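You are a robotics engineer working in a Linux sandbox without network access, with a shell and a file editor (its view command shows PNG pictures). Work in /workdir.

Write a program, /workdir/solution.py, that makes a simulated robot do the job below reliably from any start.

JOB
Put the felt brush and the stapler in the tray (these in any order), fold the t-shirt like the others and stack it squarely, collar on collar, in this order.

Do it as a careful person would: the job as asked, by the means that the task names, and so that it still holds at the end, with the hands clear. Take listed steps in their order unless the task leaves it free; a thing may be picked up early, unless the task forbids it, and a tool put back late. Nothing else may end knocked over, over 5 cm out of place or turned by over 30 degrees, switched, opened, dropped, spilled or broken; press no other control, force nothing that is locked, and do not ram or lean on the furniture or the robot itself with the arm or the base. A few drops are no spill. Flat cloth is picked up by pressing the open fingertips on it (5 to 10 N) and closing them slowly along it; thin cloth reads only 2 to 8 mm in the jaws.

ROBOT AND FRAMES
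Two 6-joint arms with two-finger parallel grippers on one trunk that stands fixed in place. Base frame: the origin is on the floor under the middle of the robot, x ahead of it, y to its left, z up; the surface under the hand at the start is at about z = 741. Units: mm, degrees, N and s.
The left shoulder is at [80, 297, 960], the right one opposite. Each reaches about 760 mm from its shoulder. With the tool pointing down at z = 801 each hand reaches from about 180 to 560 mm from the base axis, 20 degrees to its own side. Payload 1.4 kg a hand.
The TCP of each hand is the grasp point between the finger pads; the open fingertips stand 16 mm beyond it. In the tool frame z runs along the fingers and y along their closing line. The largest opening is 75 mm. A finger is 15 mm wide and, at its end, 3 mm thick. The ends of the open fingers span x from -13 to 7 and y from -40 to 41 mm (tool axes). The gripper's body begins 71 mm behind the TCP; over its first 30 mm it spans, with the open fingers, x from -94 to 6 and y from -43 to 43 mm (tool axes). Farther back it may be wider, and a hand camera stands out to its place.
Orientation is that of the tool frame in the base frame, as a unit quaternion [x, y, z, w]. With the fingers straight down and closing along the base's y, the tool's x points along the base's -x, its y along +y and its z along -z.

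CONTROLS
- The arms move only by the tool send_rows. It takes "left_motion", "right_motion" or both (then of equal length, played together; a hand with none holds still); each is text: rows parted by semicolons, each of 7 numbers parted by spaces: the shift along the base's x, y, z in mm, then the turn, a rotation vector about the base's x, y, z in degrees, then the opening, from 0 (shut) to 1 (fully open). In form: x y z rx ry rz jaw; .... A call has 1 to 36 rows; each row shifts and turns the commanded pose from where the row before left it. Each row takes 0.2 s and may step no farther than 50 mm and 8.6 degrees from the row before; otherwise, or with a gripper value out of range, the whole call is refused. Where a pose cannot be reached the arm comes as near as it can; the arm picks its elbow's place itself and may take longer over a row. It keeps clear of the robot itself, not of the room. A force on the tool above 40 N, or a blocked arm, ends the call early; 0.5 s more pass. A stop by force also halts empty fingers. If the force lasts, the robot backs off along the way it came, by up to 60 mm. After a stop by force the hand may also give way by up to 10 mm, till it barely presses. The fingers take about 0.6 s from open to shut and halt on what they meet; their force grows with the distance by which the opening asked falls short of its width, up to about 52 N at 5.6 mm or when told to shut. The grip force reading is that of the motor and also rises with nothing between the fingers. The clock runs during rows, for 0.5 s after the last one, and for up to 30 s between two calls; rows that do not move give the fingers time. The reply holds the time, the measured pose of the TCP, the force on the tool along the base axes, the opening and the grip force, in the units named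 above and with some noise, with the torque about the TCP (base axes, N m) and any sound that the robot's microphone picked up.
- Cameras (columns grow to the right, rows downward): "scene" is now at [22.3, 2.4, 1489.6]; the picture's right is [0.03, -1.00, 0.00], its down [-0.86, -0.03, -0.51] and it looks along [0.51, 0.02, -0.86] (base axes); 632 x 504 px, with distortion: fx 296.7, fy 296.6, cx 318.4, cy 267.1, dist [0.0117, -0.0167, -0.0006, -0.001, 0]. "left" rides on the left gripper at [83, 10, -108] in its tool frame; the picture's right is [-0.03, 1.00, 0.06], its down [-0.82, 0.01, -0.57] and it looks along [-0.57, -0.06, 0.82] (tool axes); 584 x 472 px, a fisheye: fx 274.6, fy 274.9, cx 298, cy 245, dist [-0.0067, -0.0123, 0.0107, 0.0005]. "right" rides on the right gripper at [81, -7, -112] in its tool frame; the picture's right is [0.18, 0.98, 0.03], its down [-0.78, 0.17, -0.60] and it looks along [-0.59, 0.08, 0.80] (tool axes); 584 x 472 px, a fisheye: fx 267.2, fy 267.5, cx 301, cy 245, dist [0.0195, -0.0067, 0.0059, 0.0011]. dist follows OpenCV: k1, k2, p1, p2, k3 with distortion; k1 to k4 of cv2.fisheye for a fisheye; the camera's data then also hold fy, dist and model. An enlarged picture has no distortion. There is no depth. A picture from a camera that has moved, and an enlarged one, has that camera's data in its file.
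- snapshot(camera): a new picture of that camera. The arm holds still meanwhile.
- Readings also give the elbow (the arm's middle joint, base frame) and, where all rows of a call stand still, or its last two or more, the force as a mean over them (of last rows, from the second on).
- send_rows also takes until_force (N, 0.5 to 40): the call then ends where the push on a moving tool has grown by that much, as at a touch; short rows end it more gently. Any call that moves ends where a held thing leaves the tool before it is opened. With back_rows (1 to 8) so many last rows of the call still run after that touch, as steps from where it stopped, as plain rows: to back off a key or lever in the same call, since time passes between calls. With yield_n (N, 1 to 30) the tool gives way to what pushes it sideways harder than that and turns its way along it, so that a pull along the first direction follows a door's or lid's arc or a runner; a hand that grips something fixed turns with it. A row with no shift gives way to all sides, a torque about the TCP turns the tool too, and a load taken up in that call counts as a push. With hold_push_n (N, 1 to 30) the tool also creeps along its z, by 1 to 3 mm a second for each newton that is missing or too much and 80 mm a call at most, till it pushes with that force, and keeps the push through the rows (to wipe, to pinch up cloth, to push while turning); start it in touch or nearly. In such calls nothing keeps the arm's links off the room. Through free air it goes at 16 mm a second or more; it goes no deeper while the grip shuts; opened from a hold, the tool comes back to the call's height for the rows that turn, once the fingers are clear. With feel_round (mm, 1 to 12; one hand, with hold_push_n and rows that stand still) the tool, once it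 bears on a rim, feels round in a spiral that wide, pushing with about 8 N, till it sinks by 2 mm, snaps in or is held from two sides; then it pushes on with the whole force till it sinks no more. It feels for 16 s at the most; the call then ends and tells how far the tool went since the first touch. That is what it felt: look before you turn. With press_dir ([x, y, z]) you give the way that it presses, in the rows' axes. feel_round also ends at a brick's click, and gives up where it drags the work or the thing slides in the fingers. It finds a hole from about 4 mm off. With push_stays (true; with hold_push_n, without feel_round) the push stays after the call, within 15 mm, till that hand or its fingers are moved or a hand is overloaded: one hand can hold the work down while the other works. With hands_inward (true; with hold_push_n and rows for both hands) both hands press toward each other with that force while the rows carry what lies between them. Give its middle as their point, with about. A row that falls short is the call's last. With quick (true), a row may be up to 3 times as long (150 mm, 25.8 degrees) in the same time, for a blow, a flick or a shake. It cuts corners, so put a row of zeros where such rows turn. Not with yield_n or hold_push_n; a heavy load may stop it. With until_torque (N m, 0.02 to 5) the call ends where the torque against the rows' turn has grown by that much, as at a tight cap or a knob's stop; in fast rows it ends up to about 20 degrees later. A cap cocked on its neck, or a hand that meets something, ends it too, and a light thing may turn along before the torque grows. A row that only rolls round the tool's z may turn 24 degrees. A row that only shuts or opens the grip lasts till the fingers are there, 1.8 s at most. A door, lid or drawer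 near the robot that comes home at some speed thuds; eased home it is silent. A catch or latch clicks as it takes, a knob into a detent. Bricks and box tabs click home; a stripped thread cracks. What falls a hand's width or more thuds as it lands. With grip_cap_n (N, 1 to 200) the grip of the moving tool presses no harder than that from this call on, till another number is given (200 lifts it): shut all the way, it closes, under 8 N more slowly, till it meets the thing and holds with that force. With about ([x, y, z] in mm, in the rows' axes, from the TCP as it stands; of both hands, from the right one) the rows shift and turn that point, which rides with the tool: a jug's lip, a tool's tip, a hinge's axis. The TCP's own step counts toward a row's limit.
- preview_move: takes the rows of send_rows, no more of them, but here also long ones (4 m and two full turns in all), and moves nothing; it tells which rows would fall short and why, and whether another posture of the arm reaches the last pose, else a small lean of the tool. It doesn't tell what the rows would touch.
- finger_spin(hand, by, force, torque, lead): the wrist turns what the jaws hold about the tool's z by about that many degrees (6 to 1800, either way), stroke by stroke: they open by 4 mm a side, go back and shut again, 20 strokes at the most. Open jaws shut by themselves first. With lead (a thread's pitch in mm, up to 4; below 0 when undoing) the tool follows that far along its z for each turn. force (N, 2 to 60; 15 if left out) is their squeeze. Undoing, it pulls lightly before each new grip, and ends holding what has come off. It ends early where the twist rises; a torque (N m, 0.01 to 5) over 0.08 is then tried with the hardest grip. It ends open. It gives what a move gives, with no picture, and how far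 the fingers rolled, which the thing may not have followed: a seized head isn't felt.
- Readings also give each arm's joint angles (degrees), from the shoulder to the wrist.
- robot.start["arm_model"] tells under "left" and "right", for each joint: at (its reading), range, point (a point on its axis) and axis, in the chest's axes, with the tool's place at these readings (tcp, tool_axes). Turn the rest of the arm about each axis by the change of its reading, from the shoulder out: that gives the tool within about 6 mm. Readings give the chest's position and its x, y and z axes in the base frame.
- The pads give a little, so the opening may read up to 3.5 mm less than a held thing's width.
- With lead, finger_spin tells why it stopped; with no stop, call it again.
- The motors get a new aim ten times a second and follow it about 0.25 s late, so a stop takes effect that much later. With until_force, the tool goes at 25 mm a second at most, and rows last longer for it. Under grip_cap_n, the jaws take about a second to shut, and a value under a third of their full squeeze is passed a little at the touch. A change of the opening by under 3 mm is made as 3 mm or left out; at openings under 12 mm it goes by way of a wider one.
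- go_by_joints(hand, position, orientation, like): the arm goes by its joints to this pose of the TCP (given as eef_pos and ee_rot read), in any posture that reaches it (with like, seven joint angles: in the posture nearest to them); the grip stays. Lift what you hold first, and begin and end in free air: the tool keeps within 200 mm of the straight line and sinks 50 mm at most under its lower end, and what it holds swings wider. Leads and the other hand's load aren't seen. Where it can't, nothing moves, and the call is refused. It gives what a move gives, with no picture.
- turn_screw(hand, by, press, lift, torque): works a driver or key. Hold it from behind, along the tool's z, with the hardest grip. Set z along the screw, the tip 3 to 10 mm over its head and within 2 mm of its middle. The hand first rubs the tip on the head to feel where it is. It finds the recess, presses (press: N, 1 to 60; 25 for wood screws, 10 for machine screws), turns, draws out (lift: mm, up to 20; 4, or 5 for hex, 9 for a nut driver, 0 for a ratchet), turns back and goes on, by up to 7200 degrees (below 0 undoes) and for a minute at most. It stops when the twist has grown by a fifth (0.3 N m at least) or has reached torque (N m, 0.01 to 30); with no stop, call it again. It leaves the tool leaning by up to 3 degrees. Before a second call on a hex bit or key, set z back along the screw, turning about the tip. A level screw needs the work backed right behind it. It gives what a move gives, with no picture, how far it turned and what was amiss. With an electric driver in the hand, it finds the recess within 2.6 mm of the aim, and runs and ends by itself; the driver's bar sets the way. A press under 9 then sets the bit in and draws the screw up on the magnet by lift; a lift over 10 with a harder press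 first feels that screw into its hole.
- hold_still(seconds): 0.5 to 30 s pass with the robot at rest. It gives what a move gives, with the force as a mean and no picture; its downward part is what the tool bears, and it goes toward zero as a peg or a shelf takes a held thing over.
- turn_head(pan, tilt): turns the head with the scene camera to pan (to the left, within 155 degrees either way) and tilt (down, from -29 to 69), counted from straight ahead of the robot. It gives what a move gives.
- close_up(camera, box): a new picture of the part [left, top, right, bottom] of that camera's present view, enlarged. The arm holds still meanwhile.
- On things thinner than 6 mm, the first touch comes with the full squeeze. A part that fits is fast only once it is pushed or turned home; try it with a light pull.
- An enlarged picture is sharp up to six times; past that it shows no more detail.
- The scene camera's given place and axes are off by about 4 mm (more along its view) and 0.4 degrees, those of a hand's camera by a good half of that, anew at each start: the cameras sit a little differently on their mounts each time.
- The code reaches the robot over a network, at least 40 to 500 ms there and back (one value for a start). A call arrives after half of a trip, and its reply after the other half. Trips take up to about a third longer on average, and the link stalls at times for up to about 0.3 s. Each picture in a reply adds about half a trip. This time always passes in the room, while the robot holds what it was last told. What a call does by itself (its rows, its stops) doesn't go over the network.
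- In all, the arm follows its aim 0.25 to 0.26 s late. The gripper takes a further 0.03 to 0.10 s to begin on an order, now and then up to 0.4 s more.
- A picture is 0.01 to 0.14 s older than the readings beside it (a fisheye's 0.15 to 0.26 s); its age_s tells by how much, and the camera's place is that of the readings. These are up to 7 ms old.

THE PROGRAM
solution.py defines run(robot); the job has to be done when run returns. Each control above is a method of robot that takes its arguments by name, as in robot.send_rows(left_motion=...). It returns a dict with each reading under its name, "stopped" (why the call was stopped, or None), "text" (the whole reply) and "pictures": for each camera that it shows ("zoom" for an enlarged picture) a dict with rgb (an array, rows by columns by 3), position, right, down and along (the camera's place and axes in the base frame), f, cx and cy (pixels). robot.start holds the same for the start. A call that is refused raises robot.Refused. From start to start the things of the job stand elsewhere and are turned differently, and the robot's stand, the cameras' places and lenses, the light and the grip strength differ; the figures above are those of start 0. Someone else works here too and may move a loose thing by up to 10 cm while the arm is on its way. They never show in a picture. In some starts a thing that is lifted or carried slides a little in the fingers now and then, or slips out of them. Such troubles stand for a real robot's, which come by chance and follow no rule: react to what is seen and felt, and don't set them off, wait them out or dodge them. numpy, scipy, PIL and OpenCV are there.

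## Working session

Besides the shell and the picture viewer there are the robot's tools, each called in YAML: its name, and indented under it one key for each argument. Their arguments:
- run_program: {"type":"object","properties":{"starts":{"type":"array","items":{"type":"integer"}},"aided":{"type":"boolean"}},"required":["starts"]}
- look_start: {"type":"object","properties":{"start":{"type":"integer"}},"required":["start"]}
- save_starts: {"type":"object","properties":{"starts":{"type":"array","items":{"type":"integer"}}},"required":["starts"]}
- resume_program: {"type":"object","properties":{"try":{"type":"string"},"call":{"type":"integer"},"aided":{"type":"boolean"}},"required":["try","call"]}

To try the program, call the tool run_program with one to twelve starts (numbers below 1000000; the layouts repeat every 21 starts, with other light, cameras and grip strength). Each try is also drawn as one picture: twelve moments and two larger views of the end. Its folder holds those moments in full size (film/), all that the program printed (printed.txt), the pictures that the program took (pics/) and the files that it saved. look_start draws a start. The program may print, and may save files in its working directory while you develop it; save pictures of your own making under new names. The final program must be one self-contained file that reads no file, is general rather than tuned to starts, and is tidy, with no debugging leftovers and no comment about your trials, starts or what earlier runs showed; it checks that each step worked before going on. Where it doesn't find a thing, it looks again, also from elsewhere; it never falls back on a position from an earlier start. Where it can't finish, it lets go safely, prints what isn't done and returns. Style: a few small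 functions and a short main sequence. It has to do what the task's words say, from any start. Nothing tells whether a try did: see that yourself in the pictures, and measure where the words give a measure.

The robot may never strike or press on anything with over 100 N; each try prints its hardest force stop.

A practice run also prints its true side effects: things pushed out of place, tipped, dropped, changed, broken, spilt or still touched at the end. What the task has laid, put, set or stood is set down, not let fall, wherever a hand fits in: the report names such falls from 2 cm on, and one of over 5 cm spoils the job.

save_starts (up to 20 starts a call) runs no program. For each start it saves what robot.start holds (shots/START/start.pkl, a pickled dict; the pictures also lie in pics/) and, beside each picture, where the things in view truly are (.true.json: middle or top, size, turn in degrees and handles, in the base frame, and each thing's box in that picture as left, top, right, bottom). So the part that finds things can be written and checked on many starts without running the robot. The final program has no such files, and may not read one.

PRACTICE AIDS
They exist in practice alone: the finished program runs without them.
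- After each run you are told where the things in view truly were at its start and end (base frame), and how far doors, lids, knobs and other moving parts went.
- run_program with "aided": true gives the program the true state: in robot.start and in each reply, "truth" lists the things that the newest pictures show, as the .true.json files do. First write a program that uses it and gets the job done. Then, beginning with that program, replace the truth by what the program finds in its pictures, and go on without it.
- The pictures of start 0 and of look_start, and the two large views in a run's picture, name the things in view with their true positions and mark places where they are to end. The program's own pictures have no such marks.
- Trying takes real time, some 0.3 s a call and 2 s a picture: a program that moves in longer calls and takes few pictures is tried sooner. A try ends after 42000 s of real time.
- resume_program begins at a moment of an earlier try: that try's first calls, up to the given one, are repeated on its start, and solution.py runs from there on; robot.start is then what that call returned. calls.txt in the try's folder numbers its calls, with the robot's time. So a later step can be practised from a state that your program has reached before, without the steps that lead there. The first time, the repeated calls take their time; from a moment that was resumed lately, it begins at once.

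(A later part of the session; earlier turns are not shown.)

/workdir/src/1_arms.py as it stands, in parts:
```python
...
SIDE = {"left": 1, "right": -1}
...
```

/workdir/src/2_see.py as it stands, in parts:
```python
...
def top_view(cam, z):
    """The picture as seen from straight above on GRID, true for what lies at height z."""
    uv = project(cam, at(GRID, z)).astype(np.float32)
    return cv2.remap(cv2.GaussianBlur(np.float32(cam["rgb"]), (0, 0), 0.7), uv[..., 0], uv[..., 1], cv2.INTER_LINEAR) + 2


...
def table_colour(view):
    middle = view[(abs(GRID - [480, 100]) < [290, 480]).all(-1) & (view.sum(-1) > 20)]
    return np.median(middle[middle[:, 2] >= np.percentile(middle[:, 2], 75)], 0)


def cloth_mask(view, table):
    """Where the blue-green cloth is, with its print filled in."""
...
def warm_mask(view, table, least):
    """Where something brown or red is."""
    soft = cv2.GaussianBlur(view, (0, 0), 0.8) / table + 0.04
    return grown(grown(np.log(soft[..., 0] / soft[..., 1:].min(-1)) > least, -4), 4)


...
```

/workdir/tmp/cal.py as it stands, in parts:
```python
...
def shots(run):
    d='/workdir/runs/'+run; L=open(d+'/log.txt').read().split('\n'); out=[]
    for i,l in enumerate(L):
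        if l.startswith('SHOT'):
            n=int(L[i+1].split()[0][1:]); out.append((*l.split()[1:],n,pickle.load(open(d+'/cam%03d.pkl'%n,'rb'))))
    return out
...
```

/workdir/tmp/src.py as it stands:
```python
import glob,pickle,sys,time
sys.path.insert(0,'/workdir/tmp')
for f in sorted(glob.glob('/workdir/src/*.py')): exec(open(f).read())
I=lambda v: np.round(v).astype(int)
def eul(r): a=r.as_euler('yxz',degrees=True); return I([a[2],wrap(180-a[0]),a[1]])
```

```bash
cd /workdir && cat src/5_shirt.py; cat build.sh; cat dev/wrap.py; cat dev/s_cal.py; cat tmp/t_hand.py
```

```text
# ---------------------------------------------------------------- the shirt
SLANT = 62.0  # heading of shirt and pile for the last fold, at which the hands stand side by side
CROSS_FOLD = 240.0  # from the hem
SIDE_FOLD = 104.0  # from the middle
SWEEP = 30
TAUT = 13.0  # each hand draws outward by this, or the edge between them sags into a pleat


def pinch(arms, z, spots, openings, least):
    """Press the open fingertips on the cloth at each hand's (place, orientation) and close them till all hold it."""
    if not arms.travel({hand: (at(xy, z + 32), rot) for hand, (xy, rot) in spots.items()}, openings[0]):
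        raise Stuck("the hands do not get to the shirt")
    for opening, demand in zip(openings, (1, 1, 1, 0.6)):
        arms.opening.update({hand: opening for hand in spots})
        arms.move({hand: [(at(xy, z + 28), rot), (at(xy, z), rot)] for hand, (xy, rot) in spots.items()}, 15)
        arms.press(spots, 7, z - 25)
        arms.grip(spots, 0, hold_push_n=7, press_dir=[0, 0, -1])
        arms.shift({hand: 40 * UP for hand in spots}, 2)
        spots = {hand: spot for hand, spot in spots.items() if arms.width(hand) < demand * least[hand]}
        if not spots:
            return
        arms.grip(spots, opening)
    raise Stuck("the fingers get no hold of the shirt")


def carry_shirt(arms, paths, step):
    if not arms.move(paths, step, 14) or min(arms.width(hand) for hand in SIDE) < 0.8:
        raise Stuck("the shirt could not be carried to its place")
    arms.rest(1.5)


def let_go(arms, sweep):
    """Loosen the fingers and sweep on, so that they lay the pinched ridge over flat."""
    arms.grip(SIDE, 16)
    arms.move({hand: [(arms.tip(hand) + sweep, arms.rot(hand))] for hand in SIDE}, 10)
    for hand in ("right", "left"):
        arms.move({hand: [(arms.tip(hand) + 45 * UP - arms.rot(hand).apply([0, 0, 20]), arms.rot(hand))]})
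        arms.park([hand])


def fold_in_half(arms, scene, tray, hem):
    """Lift the shirt across its middle and lay it down slanted, beside the tray, with its lower half underneath."""
    across = {hand: 148.0 * side for hand, side in SIDE.items()}
    start, end = at(placed(hem, CROSS_FOLD, 0), hem[2]), np.array([402.0, -190.0, SLANT])
    end[1] += max(local(end, tray.corners())[0].max() + 15, 0) / np.sin(np.radians(SLANT))
    yaw = {hand: max(start[2] - 90, heading(placed(start, 0, v) - BASE[hand]) - 100) for hand, v in across.items()}
    pinch(arms, scene.z, {hand: (placed(start, 0, v), tool(yaw[hand])) for hand, v in across.items()}, (48, 60, 72, 72),
          {"left": 1.3, "right": 1.3})
    ahead = at(placed(end, 295, 0), SLANT)
    lifting = [(start + (ahead - start) * part, 325, part) for part in np.linspace(0, 1, 6)]
    laying = [(at(placed(end, u, 0), SLANT), height, 1) for u, height in ((288, 278), (70, 48), (28, 11))]
    for line in (lifting, laying):
        carry_shirt(arms, {hand: [(at(placed(pose, 0, v + TAUT * SIDE[hand]), scene.z + height), tool(yaw[hand] + (SLANT - 90 - yaw[hand]) * part))
                                  for pose, height, part in line] for hand, v in across.items()}, 28)
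    let_go(arms, at(-38 * toward(SLANT), 5))
    return at(placed(end, 95, 0), SLANT)


def find_half(scene, rough):
    """The print's pose on the halved shirt, the shirt's mask, and how far it extends below and above the print."""
    def locate(view):
        chest = find_print(scene.close_up(rough, 190)[0], scene.z + 14, scene.table, rough)
        if chest is None:
            return None
        u, v = local(chest, GRID)
        mask = blobs(cloth_mask(top_view(view[0], scene.z + 8), scene.table) & (abs(u - 45) < 165) & (abs(v) < 290), 0)[0]
        return chest, mask, np.percentile(u[mask & (abs(abs(v) - 80) < 30)], [0.5, 99.5])

    return scene.find("the halved shirt", locate)


def folding_misfit(half, poses):
    """How badly these poses of the pile suit the last fold: it needs both hands, and room beyond the halved shirt."""
    chest, _, (_, far) = half
    x, y, angle = np.moveaxis(poses, -1, 0)
    gap = np.min([local(chest, placed(poses, -PACKET[0] / 2, side * PACKET[1] / 2))[0] for side in (1, -1)], 0) - far
    excess = [np.maximum(420 - 3 * (angle - 56), 390) - x, x - 445, 3 * (56 - angle), 3 * (angle - 72), 30 - gap, y - 340]
    return 2 * (np.maximum(excess, 0) ** 2).sum(0) + np.maximum(y - 250, 0)


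def fold_onto_pile(arms, scene, half, pile):
    """Lift the halved shirt along one side fold; lay its other side on the pile, and the rest back over it."""
    chest, _, (near, far) = half
    along, lean = {"right": near + 22, "left": 442 - PRINT[0]}, {"right": 27, "left": -12}
    pinch(arms, scene.z + 5, {hand: (placed(chest, u, SIDE_FOLD), tool(chest[2], lean[hand])) for hand, u in along.items()},
          (60, 70, 75, 75), {"right": 2.5, "left": 5.0})
    goal = at(placed(pile, 4 - (near + far) / 2, -6), pile[2])
    lifting = [(chest, 40, 110, 0), (chest, 30, 360, 15), (goal, 76, 372, 15)]
    laying = [(goal, -138, 191, 0), (goal, -98, 198, 0), (goal, -42, 153, 8), (goal, 45, 72, 20), (goal, 94, 30, 20)]
    for line in (lifting, laying):
        carry_shirt(arms, {hand: [(at(placed(pose, u - 2 * SIDE[hand], v), scene.z + PILE_TOP + height - 3 * SIDE[hand]),
                                   tool(pose[2], lean[hand], -roll)) for pose, v, height, roll in line] for hand, u in along.items()}, 26)
    let_go(arms, at(SWEEP * toward(pile[2] + 90), 18))


def fetch_pile(arms, scene, pile, half):
    def locate(view):
        return find_pile(*view, grown(half[1], 6), pile.pose)

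    pile.pose = scene.find("the pile", locate)
    if pile.slide(arms, scene, lambda poses: folding_misfit(half, poses), locate, distance(half[1]), care=0.05) > 1500:
        raise Stuck("the pile could not be brought into the reach of both hands")


def return_pile(arms, scene, pile, shirt):
    """A new shirt changes the pile's outline, so the pile is followed by the change from where it now appears."""
    known = pile.pose
    seen = scene.find("the pile", lambda view: find_pile(*view, shirt, known, STACK))
    scene.close_up(known, 200)

    def locate(view):
        stack = find_pile(*view, shirt, pile.pose, STACK)
        return None if stack is None else at(placed(stack, *local(seen, known)), stack[2] + known[2] - seen[2])

    pile.slide(arms, scene, pile.displacement, locate, distance(shirt), care=0.25)
    scene.close_up(pile.pose, 200)
    if norm(pile.pose[:2] - pile.home[:2]) > 45 or abs(pile.pose[2] - pile.home[2]) > 25:
        raise Stuck("the pile could not be brought back to its place")


def fold_and_stack(arms, scene):
    tray, hem, stack = scene.find("the tray, the shirt and its pile", find_layout)
    half = find_half(scene, fold_in_half(arms, scene, tray, hem))
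    pile, shirt = Pile(stack.pose, scene.z), half[1]
    try:
        fetch_pile(arms, scene, pile, half)
        fold_onto_pile(arms, scene, half, pile.pose)
        shirt = np.zeros_like(shirt)
    finally:
        arms.retire(scene.z)
        return_pile(arms, scene, pile, shirt)


def run(robot):
    arms, scene = Arms(robot), Scene(robot)
    undone = ["putting the brush in the tray", "putting the stapler in the tray", "folding and stacking the t-shirt"]
    try:
        arms.park()
        touch_table(arms, scene)
        pile = scene.find("the tray, the shirt and its pile", find_layout)[2]
        for name in ("the brush", "the stapler"):
            put_in_tray(arms, scene, name, pile)
            undone.pop(0)
        fold_and_stack(arms, scene)
    except (Stuck, robot.Refused) as reason:
        print("Not done: %s (%s)." % ("; ".join(undone), reason))
        arms.retire(scene.z)
#!/bin/bash
# build.sh [stage]  (no argument: final; "all": whole job with logging)
cd /workdir
if [ -z "$1" ]; then cat src/*.py > solution.py
elif [ "$1" = all ]; then cat src/*.py dev/wrap.py > solution.py
else cat src/*.py dev/s_$1.py dev/wrap.py > solution.py; fi
python3 -m py_compile solution.py && wc -l solution.py


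# ================================================================ development wrapper
import time, re, os, builtins, traceback, pickle
T0 = time.time()
START = int(re.search(r'_start(\d+)', os.getcwd()).group(1)) if '_start' in os.getcwd() else -1
LOG = open('log.txt', 'w')
def print(*a, **k): builtins.print(*a, file=LOG, flush=True)
def short(v):
    if isinstance(v, Rot):
        a = v.as_euler('yxz', degrees=True); return 'R(%.0f,%.0f,%.0f)' % (a[2], wrap(180 - a[0]), a[1])
    if isinstance(v, np.ndarray):
        return '<%s>' % 'x'.join(map(str, v.shape)) if v.size > 12 else '[' + ' '.join('%.1f' % x if abs(x) < 100 else '%.0f' % x for x in v.ravel()) + ']'
    if isinstance(v, dict): return 'cam' if 'rgb' in v else '{' + ', '.join('%s:%s' % (k[0], short(x)) for k, x in v.items()) + '}'
    if isinstance(v, (list, tuple)): return '(' + ', '.join(short(x) for x in v) + ')'
    if isinstance(v, float): return '%.1f' % v
    if isinstance(v, (str, int, bool, np.bool_, type(None))): return str(v)
    return '.'
class Proxy:
    def __init__(s, r): s.r, s.start, s.Refused, s.n, s.state, s.seen = r, r.start, r.Refused, 0, {}, {}
    def __getattr__(s, name):
        def call(**k):
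            if False:
                for i in range(3):
                    t = [t for t in s.r.snapshot(camera='scene')['truth'] if t['name'] == 't-shirt']; s.n += 2
                    if t: print('   HANG', t[0]['own_corners'][1:3])
                    s.r.hold_still(seconds=0.5)
                s.snapshot(camera='scene')
            s.n += 1
            r = getattr(s.r, name)(**k)
            if 'left_eef_pos' in r: s.state = {k: v for k, v in r.items() if k[:4] in ('left', 'righ')}
            o = '  #%d t%.1f r%.0f %s' % (s.n, r.get('t', -1), time.time() - T0, name[:5])
            for h in SIDE:
                if h + '_motion' in k:
                    s.high = r[h + '_eef_pos'][2] > 1000
                    q = Rot.from_quat(r[h + '_ee_rot'])
                    o += ' | %s n%d %s %s F%s w%.1f' % (h[0], k[h + '_motion'].count(';') + 1, short(r[h + '_eef_pos'] + q.apply([0, 0, 16])), short(q), np.round(r[h + '_force']).astype(int), r[h + '_width'])
            if name in ('snapshot', 'close_up'):
                o += ' ' + k['camera']
                for c in r['pictures'].values(): pickle.dump(dict(c, truth=r.get('truth'), state=s.state), open('cam%03d.pkl' % s.n, 'wb'))
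                for t in r.get('truth') or []:
                    if 'centre' in t and t['name'] in ('stapler', 'felt brush', 'tray', 'folded t-shirt', 't-shirt'):
                        key = t['name'] + ('%d' % (t['centre'][2] // 1) if 'folded' in t['name'] else '')
                        d = '%s y%.0f%s' % (short(np.array(t['centre'], float)), wrap(t.get('yaw', 0) + (90 if t['name'][0] == 't' or 'fold' in t['name'] else 0)), ' TILT%d' % t['tilt'] if t.get('tilt', 0) > 4 else '')
                        if 'corners' in t: d += ' top%d' % t['top_z']
                        if s.seen.get(key) != d: o += ' [T %s %s]' % (t['name'][:6], d)
                        s.seen[key] = d
            elif name != 'turn_head':
                extra = [l for l in r['text'].split('\n') if not re.match(r'(t:|left_|right_|chest|head pan|\w+ joints allow)', l)]
                o += ' ' + re.sub(r'stops so far: \d+|out of reach, approached as far as the arm can', '', ' '.join(extra))[:220]
            print(o)
            r = dict(r); r.pop('truth', None)
            return r
        return call
def traced(name, cls=None):
    f = getattr(cls, name) if cls else globals()[name]
    def g(*a, **k):
        t = time.process_time()
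        slow = any(isinstance(x, Arms) for x in a)
        if slow: print('>', name, short([x for x in a if short(x) != '.']))
        r = f(*a, **k)
        print('<' if slow else '=', name, short(r), 'cpu%.1f' % (time.process_time() - t))
        return r
    if cls: setattr(cls, name, g)
    else: globals()[name] = g
for _n in 'find_tray find_shirt find_pile find_print find_fingertips fit_brush fit_stapler touch_table plan_grasp seen_offset pick_up set_down carry_thing put_in_tray feel_table fetch_pile return_pile pinch fold_in_half find_half fold_onto_pile'.split() + globals().get('MORE', []):
    if _n in globals(): traced(_n)
traced('push', Pile); traced('slide', Pile)
_run = globals().get('stage', run)
def run(robot):
    try: _run(Proxy(robot))
    except Exception: print(traceback.format_exc()); builtins.print('EXC', traceback.format_exc().strip().split('\n')[-1])


POSES = {'right': [(430, -20, -63, 0, 0), (330, -130, 62, 27, 0), (310, 230, 62, 40, -20), (370, 0, 0, 0, 0), (520, -130, 30, 0, 0), (300, -130, 100, 0, 0), (520, 50, 40, 35, 0), (370, 0, 45, 10, 25), (370, 0, 45, 10, -25)],
         'left': [(440, 280, -90, 0, 0), (400, 30, 62, -12, 0), (370, 0, 0, 0, 0), (520, 250, -30, 0, 0), (280, 250, -40, 0, 0), (300, 100, -40, 30, 0), (400, 300, -100, 10, 0), (370, 130, -30, 10, 25), (370, 130, -30, 10, -25)]}
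_whole, _touch, _pinch, _onto = run, touch_table, pinch, fold_onto_pile


def shots(arms, tag, hands=SIDE):
    for h in hands:
        print('SHOT', tag, h)
        arms.robot.snapshot(camera=h)


def touch_table(arms, scene):
    _touch(arms, scene)
    scene.look()
    print('SHOT ref scene')
    scene.close_up(np.array([450, 90]), 360)
    for h, poses in POSES.items():
        for x, y, *a in poses:
            arms.travel({h: (np.array([x, y, scene.z + 110]), tool(*a))}, 75)
            shots(arms, 'cal', [h])
        arms.park([h])


def pinch(arms, z, spots, openings, least):
    arms.travel({hand: (at(xy, z + 32), rot) for hand, (xy, rot) in spots.items()}, openings[0])
    shots(arms, 'pinch')
    travel, arms.travel = arms.travel, lambda *a: True
    _pinch(arms, z, spots, openings, least)
    arms.travel = travel


def fold_onto_pile(arms, scene, half, pile):
    print('SHOT pile scene')
    scene.close_up(pile, 200)
    for v, height, roll in ((-42, 130, 8), (45, 72, 20)):
        arms.travel({h: (at(placed(pile, u, v), scene.z + PILE_TOP + height), tool(pile[2], lean, -roll)) for h, u, lean in (('right', -100, 27), ('left', 65, -12))}, 60)
        shots(arms, 'dry')
    _onto(arms, scene, half, pile)


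def stage(robot):
    global SWEEP
    SWEEP = 30 if START in (218, 189, 191, 300) else 2
    _whole(robot)
exec(open('/workdir/tmp/cal.py').read())
from PIL import Image, ImageDraw
CAL=pickle.load(open('/workdir/tmp/cal.pkl','rb')); num=lambda s:list(map(float,re.findall(r'-?\d+\.?\d*',s)))
for a in sys.argv[1:]: exec(a)
ims=[]
for s in (243,218,189,198,191,300):
    d='/workdir/runs/023_start%d'%s; L=open(d+'/log.txt').read().split('\n'); S=shots('023_start%d'%s)
    z=num(next(l for l in L if l.startswith('> pinch')))[0]
    hem=np.array(num([l for l in L if l.startswith('= find_shirt')][-1])[:3]); pile=np.array(num(next(l for l in L if l.startswith('> fold_onto')))[-3:])
    i=next(k for k,l in enumerate(L) if l.startswith('< fold_in_half')); c=pickle.load(open(d+'/cam%03d.pkl'%int(next(l for l in L[i:] if 'snaps' in l).split()[0][1:]),'rb'))
    v=top_view(c,z+8); half=blobs(cloth_mask(v,table_colour(v))&(GRID[...,1]<200),0)[0]
    ref=top_view(S[0][3],z+4); flat=blobs(cloth_mask(ref,table_colour(ref)),0)[0]
    PL=[(z+p[:,2].mean(),drawn(placed(pile,*p[:,:2].T))) for p in (PILE[16:],PILE[:16])]
    for h in SIDE:
        H=[x for x in S if x[1]==h and x[0]!='cal']; o=[]
        for k,(x,lay) in enumerate(zip([H[0]]+H,([(z+4,drawn(placed(hem,*SHIRT.T),False))],[(z+4,flat)],PL,PL,[(z+4,half),(z+12,half)]))):
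            c=x[3]; tip,rot=handpose(c,h); e=hand_error(c,tip,lay); R,t=errT(h,np.array(c['state'][h+'_joint angles']),CAL[s,h][:6])
            o.append('%3d %3d %3d r%.1f (%3d %3d) |'%(*DBG[0][:3],np.median(abs(DBG[2])) if len(DBG[2]) else -1,*(R.apply(tip)+t+CAL[s,h][6:]-tip)[:2]))
            if s in SHOW and k!=1:
                J=Image.fromarray(np.uint8((c['rgb']/255)**0.6*255)); D=ImageDraw.Draw(J)
                for p,r in zip(project(c,DBG[1]),DBG[2]): D.ellipse([p[0]-1,p[1]-1,p[0]+1,p[1]+1],fill='lime' if abs(r)<3 else 'red' if r>0 else 'blue')
                ims.append(J.resize((400,323)))
        print(s,h[0],*o)
if ims:
    W=Image.new('RGB',(1600,323*((len(ims)+3)//4)))
    for k,i in enumerate(ims): W.paste(i,(400*(k%4),323*(k//4)))
    W.save('/workdir/tmp/a.png')
```

```bash
cd /workdir && cat tmp/cal.py && python3 tmp/t_hand.py 'SHOW=[243,300]' 'RANGE=400'
```

```text
import sys,glob,pickle,re
exec(open('/workdir/tmp/src.py').read())
def shots(run):
    d='/workdir/runs/'+run; L=open(d+'/log.txt').read().split('\n'); out=[]
    for i,l in enumerate(L):
        if l.startswith('SHOT'):
            n=int(L[i+1].split()[0][1:]); out.append((*l.split()[1:],n,pickle.load(open(d+'/cam%03d.pkl'%n,'rb'))))
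    return out
def handpose(c,h):
    r=Rot.from_quat(c['state'][h+'_ee_rot']); return c['state'][h+'_eef_pos']+r.apply([0,0,16]),r
def classes(view,table):
    soft=view/table; teal=np.log((0.7*soft[...,1]+0.3*soft[...,2])/soft[...,0]); light=soft.mean(-1)
    return teal,light
def edges(cam,z,tip,R=330):
    view=top_view(cam,z); near=(norm(GRID-cam['position'][:2])<R)&(view.sum(-1)>20)
    t=view[near]; table=np.median(t[t[:,2]>=np.percentile(t[:,2],93)],0)
    teal,light=classes(view,table); level=max(np.percentile(teal[near&(light>0.08)],95),0.3)
    cloth=(teal>0.55*level)&(light<0.62)&near; bright=(light>0.62)&(abs(teal)<0.2)&near
    return GRID[grown(cloth,4)&grown(bright,2)&grown(~bright,2)]
def signed(cam,z):
    view=top_view(cam,z); table=table_colour(view); m=cloth_mask(view,table); dark=((view/table).mean(-1)<0.62)&grown(m,5)
    return distance(dark)-distance(~dark)+np.where(dark,1,-1)
def fit6(cam,tip,z,depth,P,prior=(25,25,15,5,5,5)):
    P=at(P[::max(len(P)//500,1)],z)
    def mis(x):
        mv=lambda p: tip+x[:3]+Rot.from_rotvec(x[3:],degrees=True).apply(p-tip)
        s=cast({'position':mv(np.array(cam['position']))},mv(P),z)
        return np.hstack([ndimage.map_coordinates(depth,((GRID[0,0]-s)/CELL).T,order=1,mode='nearest'),3*x/prior])
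    x=np.zeros(6)
    for f in (10,2): r=optimize.least_squares(mis,x,loss='cauchy',f_scale=f,diff_step=None,x_scale=[3,3,3,1,1,1]); x=r.x
    return x,np.median(abs(r.fun[:-6])),np.sqrt(np.diag(np.linalg.inv(r.jac.T@r.jac+1e-6*np.eye(6))))*5,r.jac
AM=pickle.load(open('/workdir/shots/0/start.pkl','rb'))['arm_model']; JJ=[0,1,3,4,5,6]
def fk(h,q):
    m=AM[h]; R=Rot.identity(); t=np.zeros(3)
    for j in JJ:
        r=Rot.from_rotvec(np.array(m['axis'][j])*(q[j]-m['at'][j]),degrees=True); o=np.array(m['point'][j])+[0,0,960]
        t=t+R.apply(o-r.apply(o)); R=R*r
    return R,t
def errT(h,q,d):
    dq=np.zeros(7); dq[JJ]=d; R0,t0=fk(h,q); R1,t1=fk(h,q+dq); R=R1*R0.inv(); return R,t1-R.apply(t0)
def load(s):
    S=shots('023_start%d'%s); ref=S[0][3]; z=min(c[2] for c in [t for t in ref['truth'] if t['name']=='t-shirt'][0]['own_corners'])+1
    depth=signed(ref,z).astype(float); hem=find_shirt(ref,z-4,table_colour(top_view(ref,z))); m=drawn(placed(hem,*SHIRT.T),False)
    flat=~grown((abs(depth)<3)&(distance(m)+distance(~m)>9)&~Box(at(placed(hem,338,0),hem[2]),100,150,9999).covers(GRID),25)
    obs=[]
    for t,h,n,c in S[1:21]:
        tip,rot=handpose(c,h); P=edges(c,z,tip)
        if len(P)>50: obs.append(dict(t=t,h=h,tip=tip,rot=rot,q=np.array(c['state'][h+'_joint angles']),P=at(P[::max(len(P)//200,1)],z),eye=np.array(c['position'])))
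    return z,depth,flat,obs,S
def resid(o,z,depth,flat,R,t):
    s=cast({'position':R.apply(o['eye'])+t},R.apply(o['P'])+t,z)
    return ndimage.map_coordinates(depth,((GRID[0,0]-s)/CELL).T,order=1,mode='nearest'),s
243 l  -5  12   0 r1.6 ( -9  -3) |  -6  -4  -5 r1.2 ( -9  -3) |  17  30   2 r1.8 ( -3  -4) |  -4   4  10 r1.3 ( -4  -7) |   1   2 -11 r2.0 ( -6   0) |
243 r -11 -11  15 r3.2 ( -8 -29) |  -4 -27  -2 r1.5 ( -8 -29) |  18 196  -2 r3.6 (  6 -39) |  13 -37  -5 r0.9 ( 12 -40) |  95 105  -3 r2.7 ( -1 -23) |
218 l -23   2   4 r1.8 (  6   2) |   0  -2   2 r1.4 (  6   2) |   8  31   3 r1.4 (  5   8) |  -7  11   8 r0.9 (  4  10) | 107  65 -126 r0.0 (  9   0) |
218 r   7 -19  -5 r1.4 ( 12 -14) |  12 -13   1 r1.0 ( 12 -14) | 206  98   1 r3.7 ( 14 -19) |  15 -33   0 r0.7 ( 18 -21) | 246  50 -20 r2.3 ( 22 -12) |
189 l   7   6  -5 r1.6 (  8   2) |   0  -4   1 r1.2 (  8   2) | -68 -124  -2 r7.8 (  0  -5) | -44 -50   1 r4.7 (  4  -6) |  45 -24 -162 r0.1 (  3   4) |
189 r   1 -13  -7 r1.9 (  2 -16) |   5 -24 -10 r1.1 (  2 -16) |  32  47 -167 r3.5 ( 10 -20) | 140  52 -133 r0.8 ( 14 -21) | 116 101   0 r3.5 (  1 -15) |
198 l   0  -1   4 r1.9 (  1  -4) |   1  -8   2 r1.4 (  1  -4) |   3  22   9 r1.6 (  5   0) |   0  13   5 r1.3 (  1   1) |   7   9 -22 r3.2 (  3  -6) |
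198 r   9   2  11 r2.2 (  8  -8) | -14 -11  -1 r1.5 (  8  -8) |  32  31 -153 r2.2 ( 19  -9) |  10 -22   4 r0.7 ( 20 -12) |   9 -11  -4 r2.7 ( 12 -12) |
191 l  10  -1   1 r2.4 (  0  -4) |   0 -10  -2 r1.4 (  0  -4) |  16  16   6 r2.1 (  1  -1) |   1   3  12 r1.7 (  0  -1) | -15  -9 -138 r0.1 ( -2  -4) |
191 r  16  -8  -1 r1.7 ( -2  -8) |  -6  -9  -4 r2.1 ( -2  -8) | -14 -73  -1 r3.6 ( 12 -10) | 104  -4 -122 r0.3 ( 15 -10) |  10  33   3 r2.5 (  0  -8) |
300 l  11   1  -1 r0.2 ( -4   5) |   0   0   0 r1.1 ( -4   5) |   6  15   6 r1.5 (-11   6) |  -1   8   7 r1.8 ( -9   5) |   0   1  -4 r1.9 ( -2   5) |
300 r  19 -16  -3 r1.6 ( -5   0) |   6  -6  -3 r1.5 ( -5   0) |  -7 -11   3 r2.4 (  3   2) |   0 -15   7 r2.8 (  2   1) |   1  10  -1 r2.4 (  3   2) |
```

View /workdir/tmp/a.png

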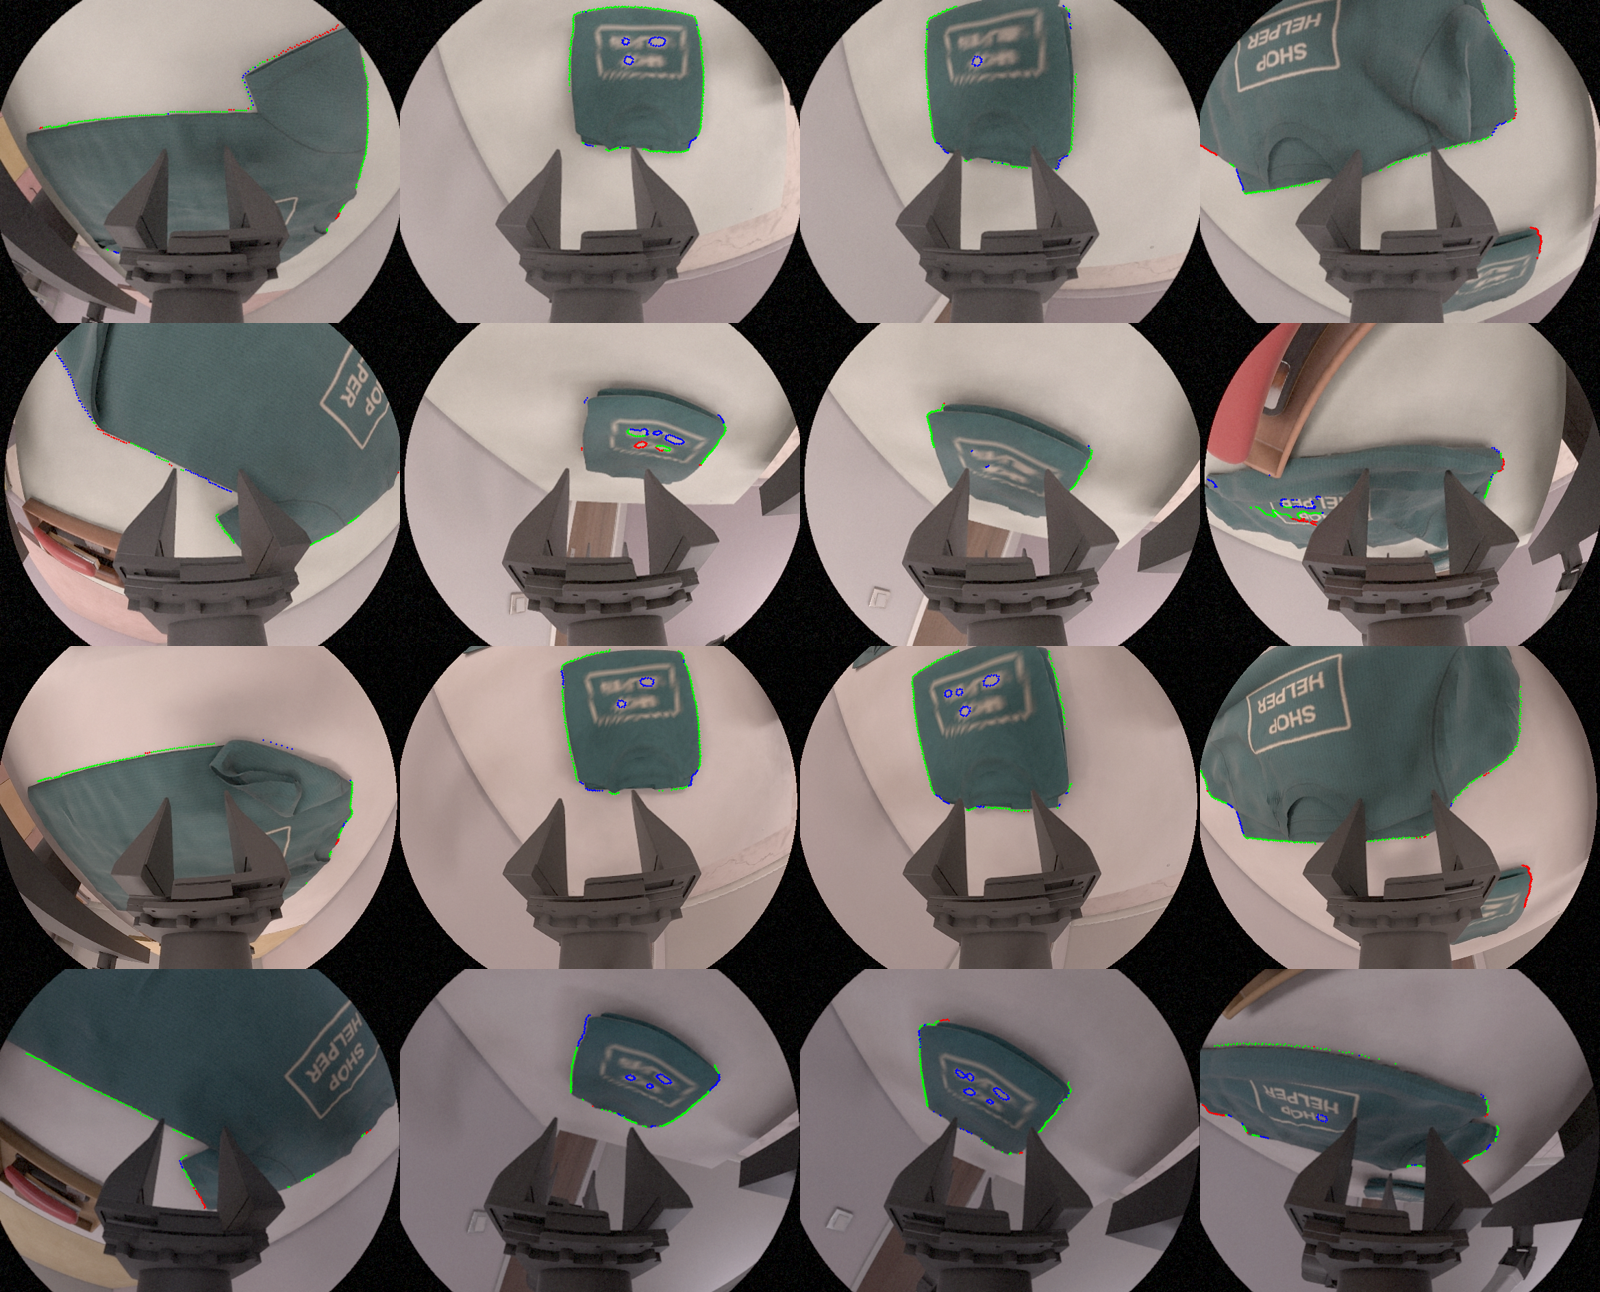

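```bash
cd /workdir && cat > tmp/ev.py <<'EOF'
exec(open('/workdir/tmp/cal.py').read())
from PIL import Image
ims=[]
for s in (243,218,189,198,191,300):
    S=shots('023_start%d'%s)
    for h in SIDE:
        H=[x for x in S if x[1]==h and x[0]!='cal']
        for x in (H[0],H[2],H[3]):
            c=x[3]; view=cv2.GaussianBlur(np.float32(c['rgb']),(0,0),0.7)+2
            table=table_colour(top_view(c,741))
            m=cloth_mask(view,table); light=(view/table).mean(-1)
            o=np.uint8(np.clip(light,0,1)*255)[...,None].repeat(3,-1); o[light<0.35]=(0,0,120); o[light<0.25]=0; o[warm_mask(view,table,0.2)]=(200,0,0); o[m]=(0,200,0)
            ims.append(Image.fromarray(o).resize((260,210)))
W=Image.new('RGB',(1560,1260))
for k,i in enumerate(ims): W.paste(i,(260*(k%6),210*(k//6)))
W.save('/workdir/tmp/a.png')
EOF
python3 tmp/ev.py
```

```text
(no output)
```

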